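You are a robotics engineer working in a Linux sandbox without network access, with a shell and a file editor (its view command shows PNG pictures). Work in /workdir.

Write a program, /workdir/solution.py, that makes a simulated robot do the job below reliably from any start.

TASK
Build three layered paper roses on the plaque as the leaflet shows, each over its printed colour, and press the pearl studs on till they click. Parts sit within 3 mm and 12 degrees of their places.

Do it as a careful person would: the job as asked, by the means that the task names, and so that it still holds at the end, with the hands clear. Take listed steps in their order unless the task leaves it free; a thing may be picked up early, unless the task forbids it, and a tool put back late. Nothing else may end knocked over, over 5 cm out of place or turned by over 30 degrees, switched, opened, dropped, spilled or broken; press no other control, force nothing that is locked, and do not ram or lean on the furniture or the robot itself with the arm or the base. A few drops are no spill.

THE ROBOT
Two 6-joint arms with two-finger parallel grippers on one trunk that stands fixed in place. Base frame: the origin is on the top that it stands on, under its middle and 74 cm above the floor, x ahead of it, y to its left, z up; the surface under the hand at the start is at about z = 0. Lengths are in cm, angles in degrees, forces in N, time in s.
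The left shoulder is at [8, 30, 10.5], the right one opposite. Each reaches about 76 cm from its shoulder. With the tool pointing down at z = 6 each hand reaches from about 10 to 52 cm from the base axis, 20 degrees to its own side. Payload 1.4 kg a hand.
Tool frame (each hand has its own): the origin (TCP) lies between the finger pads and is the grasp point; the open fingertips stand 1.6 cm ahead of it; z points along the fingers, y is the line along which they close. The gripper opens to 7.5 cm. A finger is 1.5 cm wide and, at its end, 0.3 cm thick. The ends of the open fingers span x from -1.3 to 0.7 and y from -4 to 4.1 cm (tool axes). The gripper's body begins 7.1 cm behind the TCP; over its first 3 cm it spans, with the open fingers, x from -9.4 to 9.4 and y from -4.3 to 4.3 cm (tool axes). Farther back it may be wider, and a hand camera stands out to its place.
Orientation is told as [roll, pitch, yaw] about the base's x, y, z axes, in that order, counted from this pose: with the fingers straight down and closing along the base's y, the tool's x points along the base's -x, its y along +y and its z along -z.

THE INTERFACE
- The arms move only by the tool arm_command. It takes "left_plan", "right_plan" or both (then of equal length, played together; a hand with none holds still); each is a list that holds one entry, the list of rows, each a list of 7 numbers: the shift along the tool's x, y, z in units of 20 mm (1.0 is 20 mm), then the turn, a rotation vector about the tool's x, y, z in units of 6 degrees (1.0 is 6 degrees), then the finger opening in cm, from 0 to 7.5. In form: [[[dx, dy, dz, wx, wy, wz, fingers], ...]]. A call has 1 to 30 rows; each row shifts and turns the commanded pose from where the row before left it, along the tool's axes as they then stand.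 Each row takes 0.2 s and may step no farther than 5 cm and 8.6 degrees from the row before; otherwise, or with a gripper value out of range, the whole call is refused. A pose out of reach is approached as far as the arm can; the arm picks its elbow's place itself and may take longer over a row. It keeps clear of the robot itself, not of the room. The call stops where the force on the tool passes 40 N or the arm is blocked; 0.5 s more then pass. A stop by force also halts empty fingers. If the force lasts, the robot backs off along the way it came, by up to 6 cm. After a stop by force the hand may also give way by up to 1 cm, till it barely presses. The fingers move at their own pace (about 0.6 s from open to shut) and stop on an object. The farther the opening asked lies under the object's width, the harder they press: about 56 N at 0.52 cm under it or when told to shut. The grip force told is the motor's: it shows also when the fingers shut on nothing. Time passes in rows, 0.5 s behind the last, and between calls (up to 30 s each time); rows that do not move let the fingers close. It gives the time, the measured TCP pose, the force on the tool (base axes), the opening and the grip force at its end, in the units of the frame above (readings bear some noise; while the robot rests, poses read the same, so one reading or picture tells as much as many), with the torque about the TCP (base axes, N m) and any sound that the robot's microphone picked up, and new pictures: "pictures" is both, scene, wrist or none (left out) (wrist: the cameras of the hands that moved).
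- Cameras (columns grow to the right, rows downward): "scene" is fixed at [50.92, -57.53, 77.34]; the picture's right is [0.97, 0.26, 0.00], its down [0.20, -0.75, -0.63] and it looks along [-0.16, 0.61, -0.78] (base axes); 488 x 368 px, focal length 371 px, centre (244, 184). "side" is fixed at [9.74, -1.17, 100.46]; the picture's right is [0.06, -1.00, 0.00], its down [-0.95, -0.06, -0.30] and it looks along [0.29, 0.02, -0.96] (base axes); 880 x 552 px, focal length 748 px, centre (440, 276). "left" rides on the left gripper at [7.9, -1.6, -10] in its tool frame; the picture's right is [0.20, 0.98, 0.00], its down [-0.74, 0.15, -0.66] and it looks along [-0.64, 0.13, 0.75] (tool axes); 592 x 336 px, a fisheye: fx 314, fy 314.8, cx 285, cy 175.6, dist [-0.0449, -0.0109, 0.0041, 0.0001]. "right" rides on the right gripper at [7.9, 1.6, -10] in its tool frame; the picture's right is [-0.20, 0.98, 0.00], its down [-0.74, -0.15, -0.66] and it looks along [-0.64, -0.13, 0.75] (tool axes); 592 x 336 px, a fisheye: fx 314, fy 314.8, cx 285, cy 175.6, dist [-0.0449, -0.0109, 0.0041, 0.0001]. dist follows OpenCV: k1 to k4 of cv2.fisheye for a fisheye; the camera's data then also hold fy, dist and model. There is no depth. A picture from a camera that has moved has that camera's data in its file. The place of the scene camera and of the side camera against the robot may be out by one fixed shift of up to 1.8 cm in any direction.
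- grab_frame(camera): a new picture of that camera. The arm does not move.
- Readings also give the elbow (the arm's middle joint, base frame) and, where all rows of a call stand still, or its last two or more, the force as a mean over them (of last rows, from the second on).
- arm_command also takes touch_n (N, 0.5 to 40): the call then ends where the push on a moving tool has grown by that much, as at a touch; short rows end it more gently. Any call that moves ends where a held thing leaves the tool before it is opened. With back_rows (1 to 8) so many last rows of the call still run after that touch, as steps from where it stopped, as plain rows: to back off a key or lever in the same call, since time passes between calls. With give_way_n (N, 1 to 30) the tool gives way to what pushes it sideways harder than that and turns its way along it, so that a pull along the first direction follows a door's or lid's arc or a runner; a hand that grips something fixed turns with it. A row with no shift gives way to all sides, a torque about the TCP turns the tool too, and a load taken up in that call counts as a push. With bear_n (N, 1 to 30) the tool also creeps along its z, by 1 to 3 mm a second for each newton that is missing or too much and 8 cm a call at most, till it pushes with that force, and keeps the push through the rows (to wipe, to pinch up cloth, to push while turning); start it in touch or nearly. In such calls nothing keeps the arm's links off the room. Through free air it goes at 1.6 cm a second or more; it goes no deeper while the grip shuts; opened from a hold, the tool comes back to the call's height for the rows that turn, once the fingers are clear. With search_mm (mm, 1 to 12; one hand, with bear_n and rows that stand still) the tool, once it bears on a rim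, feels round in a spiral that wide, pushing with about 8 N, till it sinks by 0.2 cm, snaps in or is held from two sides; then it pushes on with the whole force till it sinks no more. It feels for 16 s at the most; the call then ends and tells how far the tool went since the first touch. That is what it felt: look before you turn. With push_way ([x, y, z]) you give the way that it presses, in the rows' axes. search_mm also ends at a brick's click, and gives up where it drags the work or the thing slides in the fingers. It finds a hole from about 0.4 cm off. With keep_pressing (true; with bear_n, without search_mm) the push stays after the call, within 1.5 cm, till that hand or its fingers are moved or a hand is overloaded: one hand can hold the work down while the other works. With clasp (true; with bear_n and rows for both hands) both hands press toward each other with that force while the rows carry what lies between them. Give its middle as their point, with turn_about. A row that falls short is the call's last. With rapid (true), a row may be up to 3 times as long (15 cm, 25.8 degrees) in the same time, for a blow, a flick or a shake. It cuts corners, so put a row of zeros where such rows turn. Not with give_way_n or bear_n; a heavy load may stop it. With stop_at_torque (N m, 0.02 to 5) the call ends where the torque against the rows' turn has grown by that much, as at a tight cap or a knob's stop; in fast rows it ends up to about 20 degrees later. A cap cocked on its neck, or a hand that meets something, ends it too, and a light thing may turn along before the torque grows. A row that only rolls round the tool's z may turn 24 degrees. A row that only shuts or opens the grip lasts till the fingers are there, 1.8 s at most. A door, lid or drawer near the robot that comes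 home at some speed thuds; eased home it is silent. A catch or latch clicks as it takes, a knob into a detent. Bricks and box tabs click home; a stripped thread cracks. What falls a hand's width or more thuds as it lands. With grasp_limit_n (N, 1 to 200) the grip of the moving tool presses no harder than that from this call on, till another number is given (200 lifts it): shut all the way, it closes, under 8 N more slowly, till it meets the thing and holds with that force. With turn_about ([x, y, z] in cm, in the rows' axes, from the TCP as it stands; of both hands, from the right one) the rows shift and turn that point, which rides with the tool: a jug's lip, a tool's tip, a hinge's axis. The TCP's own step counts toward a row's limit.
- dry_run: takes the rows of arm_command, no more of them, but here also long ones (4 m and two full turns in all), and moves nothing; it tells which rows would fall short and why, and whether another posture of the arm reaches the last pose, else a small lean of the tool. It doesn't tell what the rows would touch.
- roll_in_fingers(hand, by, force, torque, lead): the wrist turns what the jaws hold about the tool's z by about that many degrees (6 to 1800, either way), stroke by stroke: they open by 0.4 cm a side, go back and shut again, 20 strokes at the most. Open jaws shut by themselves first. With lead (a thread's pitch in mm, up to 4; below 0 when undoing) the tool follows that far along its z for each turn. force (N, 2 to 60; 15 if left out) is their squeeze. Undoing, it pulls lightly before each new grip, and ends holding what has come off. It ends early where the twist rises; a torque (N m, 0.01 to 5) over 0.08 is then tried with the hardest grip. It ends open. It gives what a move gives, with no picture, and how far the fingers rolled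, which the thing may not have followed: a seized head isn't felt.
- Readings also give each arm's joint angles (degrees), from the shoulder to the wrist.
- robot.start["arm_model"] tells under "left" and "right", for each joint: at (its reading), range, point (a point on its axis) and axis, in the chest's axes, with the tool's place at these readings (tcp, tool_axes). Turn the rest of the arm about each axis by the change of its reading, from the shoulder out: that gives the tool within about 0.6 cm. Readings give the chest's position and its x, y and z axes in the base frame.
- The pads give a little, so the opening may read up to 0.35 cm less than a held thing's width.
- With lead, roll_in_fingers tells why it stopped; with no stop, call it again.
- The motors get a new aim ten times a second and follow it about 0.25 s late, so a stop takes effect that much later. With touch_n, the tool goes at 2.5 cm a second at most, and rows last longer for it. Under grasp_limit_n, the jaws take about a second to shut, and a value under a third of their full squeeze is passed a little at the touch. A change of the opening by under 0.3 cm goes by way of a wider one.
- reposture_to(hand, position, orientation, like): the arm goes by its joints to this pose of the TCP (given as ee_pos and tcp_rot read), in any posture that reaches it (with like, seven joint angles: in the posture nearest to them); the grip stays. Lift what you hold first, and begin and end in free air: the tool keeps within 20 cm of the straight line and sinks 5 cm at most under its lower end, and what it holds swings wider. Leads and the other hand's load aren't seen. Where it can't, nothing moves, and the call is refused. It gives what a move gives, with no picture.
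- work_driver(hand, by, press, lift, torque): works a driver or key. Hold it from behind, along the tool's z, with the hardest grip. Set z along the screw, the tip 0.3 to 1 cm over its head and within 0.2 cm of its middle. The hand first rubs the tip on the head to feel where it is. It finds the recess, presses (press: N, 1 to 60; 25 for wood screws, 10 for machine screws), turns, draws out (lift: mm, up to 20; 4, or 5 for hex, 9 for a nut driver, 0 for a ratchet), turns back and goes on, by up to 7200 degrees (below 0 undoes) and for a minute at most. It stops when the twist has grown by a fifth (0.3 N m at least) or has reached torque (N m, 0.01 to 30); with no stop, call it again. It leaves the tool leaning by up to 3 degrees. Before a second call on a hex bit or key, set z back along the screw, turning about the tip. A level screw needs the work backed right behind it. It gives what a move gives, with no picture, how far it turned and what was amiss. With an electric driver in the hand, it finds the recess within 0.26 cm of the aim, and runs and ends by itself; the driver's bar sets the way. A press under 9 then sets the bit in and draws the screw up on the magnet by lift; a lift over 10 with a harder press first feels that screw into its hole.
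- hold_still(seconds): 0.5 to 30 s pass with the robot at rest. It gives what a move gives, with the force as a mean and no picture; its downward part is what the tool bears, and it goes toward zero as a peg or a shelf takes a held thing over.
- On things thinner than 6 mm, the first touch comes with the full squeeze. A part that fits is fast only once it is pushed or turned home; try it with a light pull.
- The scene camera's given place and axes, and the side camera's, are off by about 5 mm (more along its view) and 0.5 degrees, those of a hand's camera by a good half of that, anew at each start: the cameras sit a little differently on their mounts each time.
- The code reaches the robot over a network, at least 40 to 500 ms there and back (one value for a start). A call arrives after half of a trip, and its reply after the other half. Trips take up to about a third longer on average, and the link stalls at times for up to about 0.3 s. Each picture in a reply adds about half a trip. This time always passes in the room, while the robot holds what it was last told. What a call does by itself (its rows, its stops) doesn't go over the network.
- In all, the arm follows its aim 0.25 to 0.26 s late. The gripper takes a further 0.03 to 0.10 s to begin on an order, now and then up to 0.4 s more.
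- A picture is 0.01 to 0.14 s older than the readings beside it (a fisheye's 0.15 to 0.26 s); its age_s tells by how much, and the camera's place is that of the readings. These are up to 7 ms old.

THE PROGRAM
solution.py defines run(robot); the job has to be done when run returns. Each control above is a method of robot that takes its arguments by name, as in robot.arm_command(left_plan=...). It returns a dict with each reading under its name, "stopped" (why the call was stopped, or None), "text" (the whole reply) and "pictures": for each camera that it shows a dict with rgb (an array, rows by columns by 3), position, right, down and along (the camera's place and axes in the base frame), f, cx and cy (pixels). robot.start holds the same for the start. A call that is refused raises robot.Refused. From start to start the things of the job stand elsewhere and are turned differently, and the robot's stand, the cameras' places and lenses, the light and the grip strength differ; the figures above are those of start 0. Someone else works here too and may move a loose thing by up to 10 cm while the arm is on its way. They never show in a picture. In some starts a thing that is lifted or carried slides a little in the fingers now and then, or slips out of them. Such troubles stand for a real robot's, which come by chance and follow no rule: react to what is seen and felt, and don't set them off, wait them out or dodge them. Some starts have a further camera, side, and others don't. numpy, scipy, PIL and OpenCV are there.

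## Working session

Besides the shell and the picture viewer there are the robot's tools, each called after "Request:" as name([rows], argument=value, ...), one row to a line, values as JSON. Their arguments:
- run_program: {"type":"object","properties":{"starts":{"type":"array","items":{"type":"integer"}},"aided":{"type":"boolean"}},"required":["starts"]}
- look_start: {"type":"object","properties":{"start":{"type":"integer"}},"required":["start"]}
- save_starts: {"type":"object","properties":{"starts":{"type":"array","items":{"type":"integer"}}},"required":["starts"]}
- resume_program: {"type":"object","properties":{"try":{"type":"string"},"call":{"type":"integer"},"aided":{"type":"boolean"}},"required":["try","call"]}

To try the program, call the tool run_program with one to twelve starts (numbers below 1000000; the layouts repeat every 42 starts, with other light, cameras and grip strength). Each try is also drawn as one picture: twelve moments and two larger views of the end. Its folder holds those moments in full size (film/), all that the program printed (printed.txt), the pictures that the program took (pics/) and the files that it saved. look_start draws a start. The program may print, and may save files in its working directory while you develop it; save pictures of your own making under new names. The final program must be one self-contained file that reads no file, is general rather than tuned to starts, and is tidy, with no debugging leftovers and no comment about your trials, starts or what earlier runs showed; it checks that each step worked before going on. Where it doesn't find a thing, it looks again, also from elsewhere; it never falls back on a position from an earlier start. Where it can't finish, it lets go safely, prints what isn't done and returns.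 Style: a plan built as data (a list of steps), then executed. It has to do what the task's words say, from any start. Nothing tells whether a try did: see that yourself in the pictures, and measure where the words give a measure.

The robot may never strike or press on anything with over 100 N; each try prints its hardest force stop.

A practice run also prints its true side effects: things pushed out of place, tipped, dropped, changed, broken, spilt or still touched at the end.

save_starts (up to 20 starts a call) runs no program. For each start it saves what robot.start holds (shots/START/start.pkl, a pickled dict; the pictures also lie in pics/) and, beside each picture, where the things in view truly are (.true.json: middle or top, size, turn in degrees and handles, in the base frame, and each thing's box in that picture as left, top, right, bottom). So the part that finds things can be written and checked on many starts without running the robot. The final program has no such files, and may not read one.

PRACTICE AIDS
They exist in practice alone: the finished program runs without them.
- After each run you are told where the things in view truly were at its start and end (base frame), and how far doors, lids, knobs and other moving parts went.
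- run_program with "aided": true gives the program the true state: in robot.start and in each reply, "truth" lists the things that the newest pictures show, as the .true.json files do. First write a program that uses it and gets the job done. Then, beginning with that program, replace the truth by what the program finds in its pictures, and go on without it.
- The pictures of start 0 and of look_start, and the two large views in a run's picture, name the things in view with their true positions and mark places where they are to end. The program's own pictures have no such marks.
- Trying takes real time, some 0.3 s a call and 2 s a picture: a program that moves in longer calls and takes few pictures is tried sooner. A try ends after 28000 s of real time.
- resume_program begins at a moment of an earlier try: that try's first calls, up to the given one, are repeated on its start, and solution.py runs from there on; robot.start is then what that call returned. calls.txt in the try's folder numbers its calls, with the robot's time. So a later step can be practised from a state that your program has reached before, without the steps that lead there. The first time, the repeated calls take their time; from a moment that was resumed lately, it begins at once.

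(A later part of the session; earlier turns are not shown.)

Request:
run_program(starts=[30,1,9,36,18], aided=true)

```text
start 30: the program crashed; ended at 184 s after 92 calls; force stops 0; side effects: none; picture: runs/030_start30/film.png
truly, at the start (base frame, cm): rose plaque middle [35.2, 3.5, 2.0], turned -180.0 degrees; paper leaf pair middle [48.1, 15.7, 0.4], turned 127.0 degrees; large pink petal layer middle [22.5, 27.0, 1.3], turned -51.0 degrees; medium pink petal layer middle [16.3, -2.1, 0.8], turned -9.0 degrees; small pink petal layer middle [40.5, -37.3, 0.6], turned -72.0 degrees; paper leaf pair middle [40.8, 27.3, 0.8], turned 164.0 degrees; large yellow petal layer middle [57.1, 34.4, 0.8], turned 11.0 degrees; medium yellow petal layer middle [36.8, -26.6, 1.2], turned -11.0 degrees; small yellow petal layer middle [25.3, -9.0, 0.7], turned 9.0 degrees; paper leaf pair middle [30.7, 15.9, 0.4], turned -141.0 degrees; large purple petal layer middle [24.7, 40.7, 1.3], turned 38.0 degrees; medium purple petal layer middle [14.2, -15.2, 0.8], turned -154.0 degrees; small purple petal layer middle [33.9, -6.5, 0.6], turned -13.0 degrees; pearl stud middle [53.5, -26.7, 0.8], turned 36.0 degrees; pearl stud middle [29.8, -23.0, 1.1], turned 8.0 degrees; pearl stud middle [64.4, -23.8, 0.7], turned 26.0 degrees
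truly, at the end (base frame, cm): rose plaque middle [35.2, 3.5, 2.0], turned -180.0 degrees; paper leaf pair middle [48.1, 15.7, 0.4], turned 127.0 degrees; large pink petal layer middle [22.5, 27.0, 1.3], turned -51.0 degrees; medium pink petal layer middle [16.3, -2.1, 0.8], turned -9.0 degrees; small pink petal layer middle [40.5, -37.3, 0.6], turned -72.0 degrees; paper leaf pair middle [40.8, 27.3, 0.8], turned 164.0 degrees; large yellow petal layer middle [57.1, 34.4, 0.8], turned 11.0 degrees; small yellow petal layer middle [25.3, -9.0, 0.7], turned 9.0 degrees; paper leaf pair middle [30.7, 15.9, 0.4], turned -141.0 degrees; large purple petal layer middle [24.7, 40.7, 1.3], turned 38.0 degrees; medium purple petal layer middle [14.2, -15.2, 0.8], turned -154.0 degrees; small purple petal layer middle [33.9, -6.5, 0.6], turned -13.0 degrees; pearl stud middle [53.5, -26.7, 0.8], turned 36.0 degrees; pearl stud middle [29.8, -23.0, 1.1], turned 8.0 degrees; pearl stud middle [64.4, -23.8, 0.7], turned 26.0 degrees; grey petal tray middle [32.0, 32.8, 0.6], turned -97.0 degrees
stpe 151; built 2
END (0, [])
cpu 21 pics 28
Traceback (most recent call last):
  File "solution.py", line 2025, in run
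    try: _run(Tap(robot))
         ~~~~^^^^^^^^^^^^
  File "solution.py", line 1935, in run
    action(builder, *details)
    ~~~~~~^^^^^^^^^^^^^^^^^^^
  File "solution.py", line 2060, in _plan
    try: b.mount(k,c) if i<n else _drop(b,k,c)
         ~~~~~~~^^^^^
  File "solution.py", line 1964, in g
    try: r=f(s,*a,**k)
           ~^^^^^^^^^^
  File "solution.py", line 1897, in mount
    grasp = self.fetch(kind, colour)
  File "solution.py", line 1634, in fetch
    in_view = self.notice(arm.look())
  File "solution.py", line 1506, in notice
    self.room.trays = [fit_tray(view, *tray) for tray in self.room.trays]
                       ~~~~~~~~^^^^^^^^^^^^^
TypeError: fit_tray() takes 2 positional arguments but 5 were given

start 1: the program crashed; ended at 122 s after 63 calls; force stops 0; side effects: none; picture: runs/030_start1/film.png
truly, at the start (base frame, cm): rose plaque middle [19.5, -0.4, 2.0], turned -42.0 degrees; paper leaf pair middle [15.4, 31.1, 0.4], turned 124.0 degrees; large pink petal layer middle [32.8, 29.6, 1.2], turned -90.0 degrees; medium pink petal layer middle [20.8, -17.6, 1.2], turned -171.0 degrees; small pink petal layer middle [12.0, -19.1, 0.6], turned -49.0 degrees; paper leaf pair middle [34.2, 38.9, 0.4], turned -171.0 degrees; large yellow petal layer middle [53.5, 31.4, 0.8], turned 179.0 degrees; medium yellow petal layer middle [31.2, -23.8, 1.2], turned 94.0 degrees; small yellow petal layer middle [39.6, -28.3, 1.0], turned 105.0 degrees; paper leaf pair middle [40.7, 27.8, 0.8], turned -135.0 degrees; large purple petal layer middle [12.3, 21.3, 0.8], turned 109.0 degrees; medium purple petal layer middle [37.2, -4.1, 0.8], turned 105.0 degrees; small purple petal layer middle [41.6, -39.9, 0.6], turned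 -117.0 degrees; pearl stud middle [28.1, -42.5, 0.7], turned -114.0 degrees; pearl stud middle [42.9, -5.7, 0.7], turned -130.0 degrees; pearl stud middle [40.4, 1.1, 0.7], turned 50.0 degrees
truly, at the end (base frame, cm): rose plaque middle [19.5, -0.4, 2.0], turned -42.0 degrees; paper leaf pair middle [15.4, 31.1, 0.4], turned 124.0 degrees; large pink petal layer middle [32.8, 29.6, 1.2], turned -90.0 degrees; medium pink petal layer middle [20.8, -17.6, 1.2], turned -171.0 degrees; small pink petal layer middle [12.0, -19.1, 0.6], turned -49.0 degrees; paper leaf pair middle [34.2, 38.9, 0.4], turned -171.0 degrees; large yellow petal layer middle [53.5, 31.4, 0.8], turned 179.0 degrees; medium yellow petal layer middle [31.2, -23.8, 1.2], turned 94.0 degrees; small yellow petal layer middle [39.6, -28.3, 1.0], turned 105.0 degrees; paper leaf pair middle [40.7, 27.8, 0.8], turned -135.0 degrees; large purple petal layer middle [12.3, 21.3, 0.8], turned 109.0 degrees; medium purple petal layer middle [37.2, -4.1, 0.8], turned 105.0 degrees; small purple petal layer middle [41.6, -39.9, 0.6], turned -117.0 degrees; pearl stud middle [28.1, -42.5, 0.7], turned -114.0 degrees; pearl stud middle [42.9, -5.7, 0.7], turned -130.0 degrees; grey petal tray middle [32.8, 26.0, 0.6], turned -90.0 degrees
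built 2
END (0, [])
cpu 18 pics 21
Traceback (most recent call last):
  File "solution.py", line 2025, in run
    try: _run(Tap(robot))
         ~~~~^^^^^^^^^^^^
  File "solution.py", line 1935, in run
    action(builder, *details)
    ~~~~~~^^^^^^^^^^^^^^^^^^^
  File "solution.py", line 2060, in _plan
    try: b.mount(k,c) if i<n else _drop(b,k,c)
         ~~~~~~~^^^^^
  File "solution.py", line 1964, in g
    try: r=f(s,*a,**k)
           ~^^^^^^^^^^
  File "solution.py", line 1897, in mount
    grasp = self.fetch(kind, colour)
  File "solution.py", line 1634, in fetch
    in_view = self.notice(arm.look())
  File "solution.py", line 1506, in notice
    self.room.trays = [fit_tray(view, *tray) for tray in self.room.trays]
                       ~~~~~~~~^^^^^^^^^^^^^
TypeError: fit_tray() takes 2 positional arguments but 5 were given

start 9: the program crashed; ended at 167 s after 73 calls; force stops 0; side effects: none; picture: runs/030_start9/film.png
truly, at the start (base frame, cm): rose plaque middle [31.8, 15.5, 2.0], turned -114.0 degrees; paper leaf pair middle [14.0, 34.8, 0.4], turned -96.0 degrees; large pink petal layer middle [37.8, 44.6, 1.2], turned -90.0 degrees; medium pink petal layer middle [10.2, -5.8, 0.8], turned 105.0 degrees; small pink petal layer middle [42.0, -6.5, 1.0], turned -159.0 degrees; paper leaf pair middle [41.2, 35.4, 0.8], turned -24.0 degrees; large yellow petal layer middle [60.4, 44.7, 0.8], turned -6.0 degrees; medium yellow petal layer middle [13.2, -15.7, 0.8], turned 72.0 degrees; small yellow petal layer middle [50.6, 4.9, 0.6], turned -84.0 degrees; paper leaf pair middle [50.1, 22.3, 0.4], turned 57.0 degrees; large purple petal layer middle [44.2, 53.0, 0.8], turned -87.0 degrees; medium purple petal layer middle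 [36.6, -27.2, 0.8], turned -20.0 degrees; small purple petal layer middle [47.7, -25.4, 0.6], turned 117.0 degrees; pearl stud middle [24.0, -16.4, 1.1], turned 120.0 degrees; pearl stud middle [32.9, -9.1, 1.1], turned -46.0 degrees; pearl stud middle [31.6, -14.9, 1.1], turned 14.0 degrees
truly, at the end (base frame, cm): rose plaque middle [31.8, 15.5, 2.0], turned -114.0 degrees; paper leaf pair middle [14.0, 34.8, 0.4], turned -96.0 degrees; large pink petal layer middle [37.8, 44.6, 1.2], turned -90.0 degrees; medium pink petal layer middle [10.2, -5.8, 0.8], turned 105.0 degrees; small pink petal layer middle [42.0, -6.5, 1.0], turned -159.0 degrees; paper leaf pair middle [41.2, 35.4, 0.8], turned -24.0 degrees; large yellow petal layer middle [60.4, 44.7, 0.8], turned -6.0 degrees; medium yellow petal layer middle [13.2, -15.7, 0.8], turned 72.0 degrees; small yellow petal layer middle [50.6, 4.9, 0.6], turned -84.0 degrees; paper leaf pair middle [50.1, 22.3, 0.4], turned 57.0 degrees; large purple petal layer middle [44.2, 53.0, 0.8], turned -87.0 degrees; medium purple petal layer middle [36.6, -27.2, 0.8], turned -20.0 degrees; small purple petal layer middle [47.7, -25.4, 0.6], turned 117.0 degrees; pearl stud middle [24.0, -16.4, 1.1], turned 120.0 degrees; pearl stud middle [32.9, -9.1, 1.1], turned -46.0 degrees; pearl stud middle [31.6, -14.9, 1.1], turned 14.0 degrees
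built 3
END (0, [])
cpu 18 pics 23
Traceback (most recent call last):
  File "solution.py", line 2025, in run
    try: _run(Tap(robot))
         ~~~~^^^^^^^^^^^^
  File "solution.py", line 1935, in run
    action(builder, *details)
    ~~~~~~^^^^^^^^^^^^^^^^^^^
  File "solution.py", line 2060, in _plan
    try: b.mount(k,c) if i<n else _drop(b,k,c)
         ~~~~~~~^^^^^
  File "solution.py", line 1964, in g
    try: r=f(s,*a,**k)
           ~^^^^^^^^^^
  File "solution.py", line 1897, in mount
    grasp = self.fetch(kind, colour)
  File "solution.py", line 1634, in fetch
    in_view = self.notice(arm.look())
  File "solution.py", line 1506, in notice
    self.room.trays = [fit_tray(view, *tray) for tray in self.room.trays]
                       ~~~~~~~~^^^^^^^^^^^^^
TypeError: fit_tray() takes 2 positional arguments but 5 were given

start 36: the program crashed; ended at 133 s after 71 calls; force stops 0; side effects: none; picture: runs/030_start36/film.png
truly, at the start (base frame, cm): rose plaque middle [29.4, 5.6, 2.0], turned -25.0 degrees; paper leaf pair middle [28.9, 25.9, 0.8], turned 43.0 degrees; large pink petal layer middle [15.7, 28.9, 1.3], turned -179.0 degrees; medium pink petal layer middle [30.4, -34.1, 0.8], turned 159.0 degrees; small pink petal layer middle [13.1, -25.5, 0.6], turned -169.0 degrees; paper leaf pair middle [58.7, 33.2, 0.4], turned 2.0 degrees; large yellow petal layer middle [36.5, 37.9, 1.2], turned -87.0 degrees; medium yellow petal layer middle [44.0, -18.0, 1.2], turned -52.0 degrees; small yellow petal layer middle [19.9, -12.4, 1.1], turned -88.0 degrees; paper leaf pair middle [38.2, 26.5, 0.8], turned 3.0 degrees; large purple petal layer middle [18.6, 37.6, 1.3], turned -160.0 degrees; medium purple petal layer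 middle [35.9, -26.3, 1.2], turned -129.0 degrees; small purple petal layer middle [30.9, -19.3, 1.0], turned 130.0 degrees; pearl stud middle [18.9, -22.6, 1.1], turned 35.0 degrees; pearl stud middle [42.9, -8.7, 0.7], turned 38.0 degrees; pearl stud middle [34.9, -14.5, 1.1], turned -51.0 degrees
truly, at the end (base frame, cm): rose plaque middle [29.4, 5.6, 2.0], turned -25.0 degrees; paper leaf pair middle [28.9, 25.9, 0.8], turned 43.0 degrees; large pink petal layer middle [15.7, 28.9, 1.3], turned -179.0 degrees; medium pink petal layer middle [30.4, -34.1, 0.8], turned 159.0 degrees; small pink petal layer middle [13.1, -25.5, 0.6], turned -169.0 degrees; paper leaf pair middle [58.7, 33.2, 0.4], turned 2.0 degrees; large yellow petal layer middle [36.5, 37.9, 1.2], turned -87.0 degrees; medium yellow petal layer middle [44.0, -18.0, 1.2], turned -52.0 degrees; small yellow petal layer middle [19.9, -12.4, 1.1], turned -88.0 degrees; paper leaf pair middle [38.2, 26.5, 0.8], turned 3.0 degrees; large purple petal layer middle [18.6, 37.6, 1.3], turned -160.0 degrees; medium purple petal layer middle [35.9, -26.3, 1.2], turned -129.0 degrees; small purple petal layer middle [30.9, -19.3, 1.0], turned 130.0 degrees; pearl stud middle [18.9, -22.6, 1.1], turned 35.0 degrees; pearl stud middle [42.9, -8.7, 0.7], turned 38.0 degrees; pearl stud middle [34.9, -14.5, 1.1], turned -51.0 degrees
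built 2
END (0, [])
cpu 21 pics 23
Traceback (most recent call last):
  File "solution.py", line 2025, in run
    try: _run(Tap(robot))
         ~~~~^^^^^^^^^^^^
  File "solution.py", line 1935, in run
    action(builder, *details)
    ~~~~~~^^^^^^^^^^^^^^^^^^^
  File "solution.py", line 2060, in _plan
    try: b.mount(k,c) if i<n else _drop(b,k,c)
         ~~~~~~~^^^^^
  File "solution.py", line 1964, in g
    try: r=f(s,*a,**k)
           ~^^^^^^^^^^
  File "solution.py", line 1897, in mount
    grasp = self.fetch(kind, colour)
  File "solution.py", line 1634, in fetch
    in_view = self.notice(arm.look())
  File "solution.py", line 1506, in notice
    self.room.trays = [fit_tray(view, *tray) for tray in self.room.trays]
                       ~~~~~~~~^^^^^^^^^^^^^
TypeError: fit_tray() takes 2 positional arguments but 5 were given

start 18: the program crashed; ended at 151 s after 72 calls; force stops 0; side effects: none; picture: runs/030_start18/film.png
truly, at the start (base frame, cm): rose plaque middle [35.8, 15.5, 2.0], turned -90.0 degrees; paper leaf pair middle [28.4, 36.3, 0.8], turned 0.0 degrees; large pink petal layer middle [38.3, 47.3, 1.2], turned 138.0 degrees; medium pink petal layer middle [11.9, 0.7, 0.8], turned 51.0 degrees; small pink petal layer middle [49.4, 7.2, 0.6], turned -101.0 degrees; paper leaf pair middle [40.9, 34.0, 0.8], turned 178.0 degrees; large yellow petal layer middle [24.8, 29.4, 1.0], turned -170.0 degrees; medium yellow petal layer middle [17.1, 17.1, 0.8], turned 132.0 degrees; small yellow petal layer middle [22.9, 8.6, 0.6], turned 164.0 degrees; paper leaf pair middle [48.7, 15.0, 0.4], turned 135.0 degrees; large purple petal layer middle [11.5, 45.6, 0.8], turned 125.0 degrees; medium purple petal layer middle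 [45.8, -16.4, 1.2], turned -94.0 degrees; small purple petal layer middle [25.9, -24.9, 0.6], turned 9.0 degrees; pearl stud middle [44.6, 26.2, 0.7], turned 28.0 degrees; pearl stud middle [58.9, -10.8, 0.7], turned 32.0 degrees; pearl stud middle [51.5, 23.1, 0.7], turned -157.0 degrees
truly, at the end (base frame, cm): rose plaque middle [35.8, 15.5, 2.0], turned -90.0 degrees; paper leaf pair middle [28.4, 36.3, 0.8], turned 0.0 degrees; large pink petal layer middle [38.3, 47.3, 1.2], turned 138.0 degrees; medium pink petal layer middle [11.9, 0.7, 0.8], turned 51.0 degrees; small pink petal layer middle [49.4, 7.2, 0.6], turned -101.0 degrees; paper leaf pair middle [40.9, 34.0, 0.8], turned 178.0 degrees; large yellow petal layer middle [24.8, 29.4, 1.0], turned -170.0 degrees; medium yellow petal layer middle [17.1, 17.1, 0.8], turned 132.0 degrees; small yellow petal layer middle [22.9, 8.6, 0.6], turned 164.0 degrees; paper leaf pair middle [48.7, 15.0, 0.4], turned 135.0 degrees; large purple petal layer middle [11.5, 45.6, 0.8], turned 125.0 degrees; medium purple petal layer middle [45.8, -16.4, 1.2], turned -94.0 degrees; small purple petal layer middle [25.9, -24.9, 0.6], turned 9.0 degrees; pearl stud middle [44.6, 26.2, 0.7], turned 28.0 degrees; pearl stud middle [58.9, -10.8, 0.7], turned 32.0 degrees; pearl stud middle [51.5, 23.1, 0.7], turned -157.0 degrees
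built 3
END (0, [])
cpu 19 pics 23
Traceback (most recent call last):
  File "solution.py", line 2025, in run
    try: _run(Tap(robot))
         ~~~~^^^^^^^^^^^^
  File "solution.py", line 1935, in run
    action(builder, *details)
    ~~~~~~^^^^^^^^^^^^^^^^^^^
  File "solution.py", line 2060, in _plan
    try: b.mount(k,c) if i<n else _drop(b,k,c)
         ~~~~~~~^^^^^
  File "solution.py", line 1964, in g
    try: r=f(s,*a,**k)
           ~^^^^^^^^^^
  File "solution.py", line 1897, in mount
    grasp = self.fetch(kind, colour)
  File "solution.py", line 1634, in fetch
    in_view = self.notice(arm.look())
  File "solution.py", line 1506, in notice
    self.room.trays = [fit_tray(view, *tray) for tray in self.room.trays]
                       ~~~~~~~~^^^^^^^^^^^^^
TypeError: fit_tray() takes 2 positional arguments but 5 were given
```

```bash
cd /workdir && wc src/*.py && cat src/i_build.py
```

```text
  187   868  7225 src/a_geom.py
  153   923  7551 src/b_view.py
  187  1218 10080 src/c_parts.py
  148   850  7107 src/d_plaque.py
  244  1410 12007 src/e_arm.py
  199  1340 10827 src/f_room.py
  135   786  6414 src/g_spot.py
  150  1188  8604 src/h_grasp.py
  536  2925 26747 src/i_build.py
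 1939 11508 96562 total


# ---------------------------------------------------------------- keeping track of things

ROUGH_PLAQUE = (scatter(2, 0.07, 0.1), (12, 8, 4, 2))
KNOWN_PLAQUE = (scatter([0.5, 0.5, 0.2], 0.006, 0.02), (16, 8, 4, 2))


def overhead(tool):
    """The tool's pose straight above, at the height for travelling."""
    return raised(tool, max(2, TRAVEL_HEIGHT + 0.2 - carry(tool, TIP)[2]))


class Scout:
    """Moves the arms about and knows where the plaque and the loose parts are."""

    def __init__(self, robot):
        self.arms = left, right = Arm(robot, "left"), Arm(robot, "right")
        left.partner, right.partner = right, left
        self.room, self.parts = None, []
        self.built = {colour: [] for colour in PINS}

    def rest_pose(self, arm):
        return np.radians([65 * arm.linkage.side, 0, 85, 80, 0, 0])

    def park(self, arm):
        if abs(arm.joints - self.rest_pose(arm)).max() > 8 * DEG:
            self.travel(arm, self.rest_pose(arm))

    def travel(self, arm, joints, **options):
        """Takes an arm to these joints; where it finds no way, it draws in and tries once more."""
        for _ in range(0 if joints is None else 2):
            arm.take_stock()
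            route = next(filter(arm.can_follow, self.room.routes(arm, joints)), None)
            if route is None:
                arm.move(drawn_in(arm.joints, 1))
            elif arm.move(*route, **options):
                return
        raise Trouble(f"the {arm.name} arm has no way there")

    def go(self, arm, joints, **options):
        self.park(arm.partner)
        self.travel(arm, joints, **options)

    def see_plaque(self, view, guesses=()):
        """The plaque's pose in the camera frame and its spread, wherever it is in the view; or None."""
        heights = {colour: 0.6 * len(kinds) for colour, kinds in self.built.items()}
        return find_plaque(view, [*guesses, *spot_plaque(view, heights)], self.bare(), *ROUGH_PLAQUE)

    def bare(self):
        return [colour for colour, kinds in self.built.items() if len(kinds) < 2]

    def sweep(self, arm, way):
        """Raw pictures all around an arm, with its fingers at several openings."""
        side, views = arm.linkage.side, []
        for swing, opening in zip(np.linspace(110, -59, 8), (7.5, 7.5, 5, 2.5, 0, 0, 0, 0)):
            arm.move(np.radians([swing * side, 5, 73, 82, -35 * side * way, 90 * side * way]), opening=opening)
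            views.append(arm.snap())
        arm.move(self.rest_pose(arm))
        return views

    def survey(self):
        """Looks over the whole table, and calibrates both arms and their cameras on the plaque."""
        def sight(fresh, guesses=()):
            views.extend(fresh)
            fits = [(view, self.see_plaque(view, guesses)) for view in fresh]
            sightings.extend((view.arm, view.joints, *fit) for view, fit in fits if fit)

        def map_room():
            plaque = calibrate(self.arms, sightings)
            for view in views:
                view.frame = view.arm.tool_at(view.joints) @ view.arm.mount
            self.room = Room(views, [arm.linkage.base for arm in self.arms], plaque)

        views, sightings = [], []
        for arm in self.arms:
            arm.move(np.radians([0, 5, 73, 82, 0, 0]), self.rest_pose(arm))
        for arm in self.arms:
            raw = self.sweep(arm, 1)
            arm.mount, arm.balance = find_mount(arm.mount, raw), white_balance(raw)
            sight([arm.develop(view) for view in raw])
        for arm in self.arms:
            if not sightings:
                sight([arm.develop(view) for view in self.sweep(arm, -1)])
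        if not sightings:
            raise Trouble("the plaque isn't to be seen")
        map_room()
        for arm in self.arms:
            for joints in most_unlike(self.room.vantages(arm, self.room.plaque[:3, 3], (24, 32, 42))[:12], 3):
                self.go(arm, joints)
                sight([arm.look()], [self.room.plaque])
        map_room()
        for view in views:
            self.parts = merge(self.parts, spot_parts(view, self.room, self.built))

    def notice(self, view):
        """Brings the list of loose parts up to date with this view; gives the parts in it."""
        fit = self.see_plaque(view, [self.room.plaque])
        if fit and np.trace(fit[1][:2, :2]) < 0.15 ** 2:
            view.plaque = view.frame @ fit[0]
            if norm(offset(self.room.plaque, view.plaque) * [1, 1, 0, 0, 0, 10]) > 1.5:
                self.room.plaque = levelled(view.plaque, PLAQUE_TOP)
        self.room.trays = [fit_tray(view, *tray) for tray in self.room.trays]
        found = spot_parts(view, self.room, self.built)
        self.parts = merge([part for part in self.parts if not plainly_in(view, part)], found)
        return found

    def look_at(self, place, arms, choice=0):
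        """A view of this place from well above, by the nearest arm that can; or None."""
        for arm in sorted(arms, key=lambda arm: norm(place[:2] - arm.linkage.base)):
            vantages = most_unlike(self.room.vantages(arm, place, (32, 26, 42))[:12], choice + 1)
            if vantages:
                self.go(arm, vantages[-1], opening=0, **({} if arm.load else {"grasp_limit_n": 200}))
                return arm.look()
        return None

    def lying(self, kind, tint):
        return sorted((part for part in self.parts if (part.kind, part.tint) == (kind, tint)), key=lambda part: -part.worth)

    def things(self, but=None):
        """Points on all that lies on the table."""
        loose = [carry(part.frame, part.shape.corners) for part in self.parts if part is not but]
        roses = [carry(self.room.plaque @ seat(kind, colour), SHAPES[kind].corners)
                 for colour, kinds in self.built.items() for kind in kinds]
        return np.concatenate([self.room.edges(), *loose, *roses])

    def search(self, kind, tint, near):
        """Looks for a part: at others of its tint that were poorly seen, then all over, from near outward."""
        doubtful = [part.place for part in self.parts if part.tint == tint and part.worth < 0.1]
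        grid = [place for place in MAP[40::40, 20::40].reshape(-1, 3) if self.room.top[cells(place)]]
        stops = [(near, 0), (near, 1)] + [(place, 0) for place in doubtful]
        stops += [(place, choice) for choice in (0, 1) for place in sorted(grid, key=lambda place: norm(place - near))]
        for place, choice in stops:
            view = self.look_at(place, self.arms, choice)
            if view and self.notice(view) and self.lying(kind, tint):
                return
        raise Hopeless("it isn't to be found")

    def refind_plaque(self, arm, first=0):
        """Looks from well above for the plaque, wherever it is by now; gives the view."""
        for choice in range(first, first + 3):
            view = self.look_at(self.room.plaque[:3, 3], [arm], choice)
            fit = view and self.see_plaque(view, [self.room.plaque])
            if fit:
                view.plaque = view.frame @ fit[0]
                self.room.plaque = levelled(view.plaque, PLAQUE_TOP)
                return view
        raise Trouble("the plaque isn't to be seen")

    def track_plaque(self, view):
        """Finds the plaque's pose as it is against the hand in this view; gives the view."""
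        fit = find_plaque(view, [self.room.plaque], self.bare(), *KNOWN_PLAQUE)
        if not fit or np.trace(fit[1][:2, :2]) > 0.15 ** 2:
            raise PlaqueMoved("the plaque isn't where it was")
        view.plaque = view.frame @ fit[0]
        self.room.plaque = levelled(view.plaque, PLAQUE_TOP)
        return view


# ---------------------------------------------------------------- building

# Depths on the pin: the one that shows a part to be on it, and the least and most at which it is let go.
# Then how much the fingers open.
Release = namedtuple("Release", "sure least most opening")
RELEASES = {"leaf": Release(0.55, 0.85, 0.85, 0.6), "large": Release(0.44, 0.7, 0.7, 0.8),
            "medium": Release(0.26, 0.4, 0.62, 0.8), "small": Release(0.16, 0.27, 0.42, 0.9),
            "stud": Release(0.3, 0.42, 0.42, 0.45)}
# From which turn on its pin a layer is turned back, and how much higher it is pinched then, above what lies below.
STRAIGHTENING = {"leaf": (7 * DEG, 0.1), "large": (7 * DEG, 0), "medium": (11 * DEG, 0.45), "small": (11 * DEG, 0.3)}


class Builder(Scout):
    """Picks parts up and puts them on the pins."""

    def choose(self, kind, colour, habit):
        """The best grasp of a part for this pin, or None. habit favours grasps near the arm's present posture."""
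        def cost(grasp):
            tried = sum(np.exp(-norm(grasp.joints - joints) ** 2 / 0.2) for joints in self.failed)
            return grasp.cost + habit * norm(grasp.joints - grasp.arm.joints) + 3 * tried

        def total(order):
            first, *others = (ways[part][pin] for part, pin in zip(order, pins))
            return 1.02 * min(map(cost, first), default=50) + sum(min([50] + [g.cost for g in rest]) for rest in others)

        tint = tint_of(kind, colour)
        pins = [colour] + [pin for pin in PINS if pin != colour != tint and kind not in self.built[pin]]
        at_pin = {pin: {arm: stances(self.room, arm, kind, self.room.plaque @ on_tip(kind, pin), fine=True)
                        for arm in self.arms} for pin in pins}
        ways = {part: grasps(self.room, self.arms, part, self.things(but=part), at_pin)
                for part in self.lying(kind, tint)[:len(pins)]}
        part = min(itertools.permutations(ways), key=total)[0]
        self.last_seen = part.place
        easy = sorted((grasp for grasp in ways[part][colour] if grasp.cost < SLIDING), key=cost)[:12]
        grasp = next(filter(self.can_take, easy), None) if len(self.failed) < 3 else None
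        if grasp is None:
            every = ways[part][colour] + slides(self.room, self.arms, part, self.things(but=part))
            grasp = next(filter(self.can_take, sorted(every, key=cost)[:60]), None)
        if grasp is None:
            self.parts.remove(part)
        return grasp

    def can_take(self, grasp):
        """Whether the robot lets the arm go to a grasp, and a little nearer to its own body still."""
        arm, tool = grasp.arm, grasp.part.frame @ grasp.hold
        nearer = pose(at=1.2 * self.room.toward_robot(grasp.part.place) - 0.3 * Z) @ tool
        goals = [arm.approach(frame) for frame in (overhead(tool), overhead(nearer), nearer, tool)]
        self.park(arm.partner)
        return arm.can_follow([drawn_in(arm.joints, 1), drawn_in(grasp.joints, 1), *goals])

    def fetch(self, kind, colour):
        """Goes to a part for this pin and takes it, wherever it lies by now; gives the grasp."""
        tint, in_view = tint_of(kind, colour), []
        for attempt in range(10):
            if not self.lying(kind, tint):
                self.search(kind, tint, self.last_seen)
            grasp = self.choose(kind, colour, 0.1 + attempt ** 2 * bool(in_view))
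            if grasp is None:
                in_view = []
                continue
            arm, tool = grasp.arm, grasp.part.frame @ grasp.hold
            above = arm.approach(overhead(tool))
            away = offset(arm.tool, arm.tool_at(above))
            self.failed.append(grasp.joints)
            if grasp.part in in_view and norm(away[:3]) < 2.5 and norm(away[3:]) < 40 * DEG:
                (self.pick_up if grasp.shift is None else self.slide)(grasp)
                self.failed.clear()
                return grasp
            self.go(arm, above, opening=grasp.grip.opening, grasp_limit_n=200)
            self.failed.pop()
            self.parts.remove(grasp.part)
            in_view = self.notice(arm.look())
        raise Trouble("no hand gets to it")

    def reach_down(self, grasp, on_plaque=None):
        """Lowers the fingers to their place at a part, which is loose or has a pose on the plaque; gives the part."""
        arm, part = grasp.arm, grasp.part
        for _ in range(3):
            arm.move(arm.approach(raised(part.frame @ grasp.hold, 1.5)), opening=grasp.grip.opening)
            if on_plaque is None:
                part = part.refit(arm.look(), scatter([0.15, 0.15, 0.04], 0.01, 0.02))
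            else:
                part.frame = self.track_plaque(arm.look()).plaque @ on_plaque
            if part is None:
                raise Trouble("it isn't under the hand")
            goal = carry(part.frame @ grasp.hold, TIP)
            if norm((goal - carry(arm.tool, TIP))[:2]) < 0.6:
                break
        arm.creep(TIP, goal + Z * 0.45, ANY_WAY, 0.25, 2, 0.7)
        arm.creep(TIP, goal, ANY_WAY, 0.11, 4, 0.2 * grasp.grip.depth)
        arm.relax()
        if not arm.creep(TIP, goal, ANY_WAY, 0.35, 2, 0.2):
            arm.relax()
            raise Trouble("the fingers don't get down to it")
        return part

    def slide(self, grasp):
        arm, part = grasp.arm, self.reach_down(grasp)
        steps = np.linspace(0, grasp.shift, int(norm(grasp.shift) / 0.8)) - 0.7 * Z
        arm.move(*[arm.approach(pose(at=step) @ arm.tool) for step in steps], loaded=True)
        arm.relax()
        self.rise(arm)
        grasp.part.frame = pose(at=grasp.shift) @ part.frame

    def pick_up(self, grasp):
        arm, part, grip = grasp.arm, self.reach_down(grasp), grasp.grip
        held = inverse(arm.tool) @ part.frame
        held[:3, 3] -= Y * carry(held, Z * grip.height)[1]
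        before, narrowest = arm.tool, GRIPS[part.kind].width
        for _ in range(3):
            arm.command([], opening=0, rest=8, grasp_limit_n=grip.force)
            if arm.width < narrowest + 0.15:
                break
        if not narrowest - 0.45 < arm.width < grip.width + 0.45:
            raise Trouble("the fingers missed it")
        self.parts.remove(grasp.part)
        arm.load, arm.held = part, held
        self.watch_load(arm, np.hypot([0.15, 0.06, 0.04], offset(before, arm.tool)[:3]), 3 * DEG, 0)
        self.first_held = arm.held
        arm.move(arm.approach(raised(arm.tool, 1.5)), arm.approach(overhead(arm.tool)))
        self.watch_load(arm)

    def watch_load(self, arm, shift=(0.1, 0.04, 0.3), tilt=6 * DEG, least=0.8):
        """Looks how the part sits in the fingers; a change under least pixels is noise. Gives the view."""
        part = arm.load
        if arm.width < 0.3:
            arm.lose_load()
        view = arm.look()
        part.frame = arm.tool @ arm.held
        tilt = tilt if part.shape.lobes else 0.005
        axes = block_diag(*[arm.held[:3, :3]] * 2)
        fitted = part.refit(view, axes.T @ scatter(shift, tilt, tilt) @ axes)
        if fitted:
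            before, after = (view.pixels(carry(state.frame, part.shape.corners)) for state in (part, fitted))
            if norm(after - before, axis=1).mean() > least:
                arm.load, arm.held = fitted, inverse(arm.tool) @ fitted.frame
        return view

    def let_go(self, arm):
        arm.relax()
        opening = min(arm.width + RELEASES[arm.load.kind].opening, WIDE_OPEN)
        for _ in range(3):
            arm.command([], opening=opening, rest=4)
            if arm.width > opening - 0.15:
                break
        arm.load = None
        self.rise(arm)

    def rise(self, arm):
        arm.creep(TIP, carry(arm.tool, TIP) + Z * 1.2, ANY_WAY, 0.5, 2)
        arm.move(arm.approach(raised(overhead(arm.tool), 0.5), 45 * DEG))

    def set_down(self, arm, colour):
        """Lays the held part on free ground from where it can be taken to its pin."""
        def cost(frame):
            tool = frame @ inverse(arm.held)
            free = hand_room(tool, things) > 1 and finger_room(tool, GRIPS[part.kind], things, -1) > 0.6
            return effort(self.room, arm, tool, arm.width) if free else np.inf

        part, pin, things = arm.load, carry(self.room.plaque, [*PINS[colour], 0]), self.things()
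        taker = min(self.arms, key=lambda other: abs(norm(pin[:2] - other.linkage.base) - 28))
        for spot in free_spots(self.room, self.parts, [arm, taker], pin):
            frame = min((pose(turn(Z * angle * DEG), spot) for angle in range(0, 360, 20)), key=cost)
            if cost(frame) < 4:
                break
        else:
            raise Trouble("there is no room to set it down")
        self.go(arm, arm.approach(overhead(frame @ inverse(arm.held))))
        self.watch_load(arm)
        arm.move(arm.approach(raised(frame, 0.8) @ inverse(arm.held)))
        arm.settle(raised(frame, 0.05) @ inverse(arm.held), 1, 0.1, arm.held[:3, 3], tries=4)
        self.let_go(arm)
        self.parts.append(Part(part.kind, part.tint, frame, 0.15))

    def sight_pin(self, arm, colour):
        """Where the pin's tip is from the held part's hole."""
        view, part = self.watch_load(arm), arm.load
        if part.kind == "stud":
            shifted = norm(offset(self.first_held, arm.held)[:3]) > 0.2 and "snap" not in arm.sounds
        else:
            shifted = part.kind != "leaf" and hole_shift(view, inverse(arm.mount) @ arm.held) > 0.17
        if shifted:
            raise Trouble("it has shifted in the fingers")
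        view.free &= 1 - cv2.dilate(silhouette(view, part.shape, part.frame), np.ones((9, 9)))
        return carry(self.track_plaque(view).plaque, [*PINS[colour], PIN_HEIGHT]) - (arm.tool @ arm.held)[:3, 3]

    def shift_load(self, arm, shift, means, within, tries=8):
        hole = arm.held[:3, 3]
        return arm.creep(hole, carry(arm.tool, hole) + shift, means, within, tries)

    def bring_over_pin(self, arm, colour):
        """Takes the held part, turned as the leaflet shows, to just over the tip of its pin."""
        def over(height):
            tip = self.room.plaque @ on_tip(arm.load.kind, colour)
            tools = [tip @ pose(turn(Z * angle)) @ inverse(arm.held) for angle in np.arange(0, 6.28, period)]
            costs = [effort(self.room, arm, tool, arm.width, 2 * DEG) + habit * norm(offset(arm.tool, tool)[3:])
                     for tool in tools]
            if min(costs) == np.inf:
                raise Trouble("the hand can't bring it to the pin as it holds it")
            return raised(tools[np.argmin(costs)], height)

        period, habit = arm.load.shape.period, 0
        for _ in range(3):
            self.go(arm, arm.approach(overhead(over(0) @ pose(at=-2.5 * X))))
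            try:
                self.sight_pin(arm, colour)
                break
            except PlaqueMoved:
                self.refind_plaque(arm)
        habit = 5
        arm.move(arm.approach(over(1.5)))
        arm.settle(over(1.1), 0.2, 0.25, arm.held[:3, 3], tries=3)
        arm.relax()

    def line_up(self, arm, colour):
        """Steers the hole onto the arc along which the shoulder lowers it to the pin; gives the way left."""
        for _ in range(7):
            tip, way = self.sight_pin(arm, colour), arm.jacobian(arm.held[:3, 3])[:3, 1]
            miss = tip - way * tip[2] / way[2]
            if tip[2] > -0.25 and norm(miss) > 0.15:
                self.shift_load(arm, tip + Z * 0.5, UPRIGHT, 0.15, 3)
            elif tip[2] < -0.85:
                self.shift_load(arm, miss, SIDEWAYS, 0.08, 4)
                self.shift_load(arm, tip + Z * 0.6, UPRIGHT, 0.22, 2)
            else:
                self.shift_load(arm, miss, SIDEWAYS, 0.04)
                if norm(miss) < 0.1:
                    break
        return tip

    def headroom(self, arm):
        """How deep the held part can go on its pin before the fingertips come near the petals below."""
        level = list(SHAPES).index(arm.load.kind) - 1
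        below = HUB_HEIGHT * level + list(SHAPES.values())[level].height if level >= 0 else 0
        fingers = carry(arm.tool, finger_points(arm.width + RELEASES[arm.load.kind].opening))
        return PIN_HEIGHT + fingers[:, 2].min() - (arm.tool @ arm.held)[2, 3] - below - 0.28

    def thread(self, arm, colour):
        """Slips the held part over the tip of its pin."""
        sure, least, most, _ = RELEASES[arm.load.kind]
        for _ in range(3):
            self.bring_over_pin(arm, colour)
            self.shift_load(arm, self.line_up(arm, colour) - Z * min(0.18, least / 2), UPRIGHT, 0.15, 2)
            depth = np.clip(self.headroom(arm), least, most)
            self.shift_load(arm, self.sight_pin(arm, colour) - Z * depth, ANY_WAY, 0.09, 3 * ("snap" not in arm.sounds))
            if "snap" in arm.sounds:
                return
            tip = self.sight_pin(arm, colour)
            if tip[2] > sure and norm(tip[:2]) < 0.25 and lean(arm.tool @ arm.held) < 12 * DEG:
                self.shift_load(arm, Z * max(0, tip[2] - max(self.headroom(arm), least)), UPRIGHT, 0.1, 2)
                return
            self.shift_load(arm, Z * 1.0, UPRIGHT, 0.3, 3)
        raise Trouble("it doesn't go over the pin")

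    def confirm(self, arm, kind, colour):
        """Makes sure that a part sits on its pin, from here or else from farther off; gives how far it is turned."""
        for attempt in range(3):
            try:
                view = self.refind_plaque(arm, attempt - 1) if attempt else self.track_plaque(arm.look())
            except PlaqueMoved:
                continue
            seated = view.plaque @ raised(seat(kind, colour), 0.15 * (kind == "stud"))
            support, turned = rim_support(view, SHAPES[kind], inverse(view.frame) @ seated)
            if support > 0.7:
                return turned
        raise Dropped("it doesn't sit on its pin", carry(self.room.plaque, [*PINS[colour], 0]))

    def straighten(self, kind, colour, turned):
        """Pinches a layer that is turned on its pin and turns it back; gives the arm that did."""
        on_plaque = seat(kind, colour) @ pose(turn(Z * turned))
        part = Part(kind, tint_of(kind, colour), self.room.plaque @ on_plaque, 1)
        things, grip, ways = self.things(), GRIPS[kind]._replace(opening=GRIPS[kind].width + 0.7, depth=0.1), []
        things = things[norm((things - part.place)[:, :2], axis=1) > 3.7]
        for arm in self.arms:
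            for (tilt, around), cost in stances(self.room, arm, kind, part.frame, fine=True).items():
                holding = raised(hold(kind, tilt, around), STRAIGHTENING[kind][1])
                cost += 3 * TILTS[tilt] + 30 * max(0, 0.85 - finger_room(part.frame @ holding, grip, things, 0)) ** 2
                ways.append(Grasp(cost, arm, part, grip, holding, None))
        if not ways:
            raise Trouble("no hand gets to it")
        grasp = min(ways, key=lambda way: way.cost)
        arm = grasp.arm
        self.go(arm, arm.approach(overhead(part.frame @ grasp.hold)), opening=grip.opening, grasp_limit_n=200)
        frame = self.reach_down(grasp, on_plaque).frame
        arm.command([], opening=0, rest=8, grasp_limit_n=3)
        goals = [frame @ pose(turn(-Z * turned * share)) @ inverse(frame) @ arm.tool for share in (0.25, 0.5, 0.75, 1)]
        with contextlib.suppress(Dropped):
            arm.move(*map(arm.approach, goals), loaded=True)
        arm.load, arm.held = part, inverse(grasp.hold)
        self.let_go(arm)
        return arm

    def press(self, arm, colour):
        """Leans on a stud with the shut fingertips, a little harder each time, till it clicks."""
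        top = np.r_[PINS[colour], PIN_HEIGHT + SHAPES["stud"].height - 0.35]
        point = np.array([0.05 - np.clip(1.2 * arm.tool[2, 0], -0.4, 0.4), 0, FINGERTIP])
        tool = pose(arm.tool, carry(self.room.plaque, top)) @ pose(at=-point)
        arm.command([], opening=0, rest=4)
        arm.move(arm.approach(raised(tool, 1.1)))
        arm.relax()
        for _ in range(3):
            goal, way = carry(self.track_plaque(arm.look()).plaque, top), arm.jacobian(point)[:3, 1]
            above = goal + way * (carry(arm.tool, point) - goal)[2] / way[2]
            near = norm(above - carry(arm.tool, point)) < 0.4
            arm.creep(point, above, SIDEWAYS, 0.07)
            if near:
                break
        arm.creep(point, goal, UPRIGHT, 0.15, 2)
        for _ in range(16):
            if "snap" not in arm.sounds:
                arm.command([arm.aim - arm.jacobian(point)[2] * [0, 1, 1, 0, 0, 0] * 0.011 * DEG])
        arm.relax()
        self.rise(arm)
        if "snap" not in arm.sounds:
            raise Trouble("the stud didn't click")

    def back_off(self, colour):
        """After a mishap: lifts both hands clear and lays down what they hold."""
        for arm in self.arms:
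            if carry(arm.tool, TIP)[2] < TRAVEL_HEIGHT - 0.8:
                if not arm.load and arm.opening < arm.width - 0.5:
                    arm.command([], opening=arm.width + 1, rest=4)
                self.rise(arm)
            if arm.load:
                self.set_down(arm, colour)

    def mount(self, kind, colour):
        """Puts one part on its pin."""
        if len(self.built[colour]) != list(SHAPES).index(kind):
            raise Hopeless("the part below it is missing")
        self.last_seen, self.failed = self.room.plaque[:3, 3], []
        for _ in range(12):
            try:
                self.back_off(colour)
                grasp = self.fetch(kind, colour)
                if not grasp.direct:
                    continue
                arm = grasp.arm
                arm.sounds = ""
                self.thread(arm, colour)
                self.let_go(arm)
                turned = self.confirm(arm, kind, colour)
                self.built[colour].append(kind)
                break
            except Trouble as trouble:
                print(f"{colour} {kind}: {trouble}; trying again")
                if isinstance(trouble, Dropped):
                    self.last_seen = trouble.place
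        else:
            self.back_off(colour)
            raise Hopeless("it didn't get on its pin")
        for _ in range(3):
            if kind in STRAIGHTENING and abs(turned) > STRAIGHTENING[kind][0]:
                turned = self.confirm(self.straighten(kind, colour, turned), kind, colour)
        if kind == "stud" and "snap" not in arm.sounds:
            self.press(arm, colour)
            self.confirm(arm, kind, colour)

    def finish(self):
        for arm in self.arms:
            self.park(arm)


PLAN = [(Builder.survey, ()),
        *[(Builder.mount, (kind, colour)) for kind in ("leaf", "large", "medium", "small", "stud") for colour in PINS],
        (Builder.finish, ())]


def run(robot):
    builder = Builder(robot)
    for action, details in PLAN:
        try:
            action(builder, *details)
        except (Trouble, Hopeless, robot.Refused) as reason:
            print(f"Not done: {action.__name__} {' '.join(details)}: {reason}")
            if builder.room is None:
                return
```

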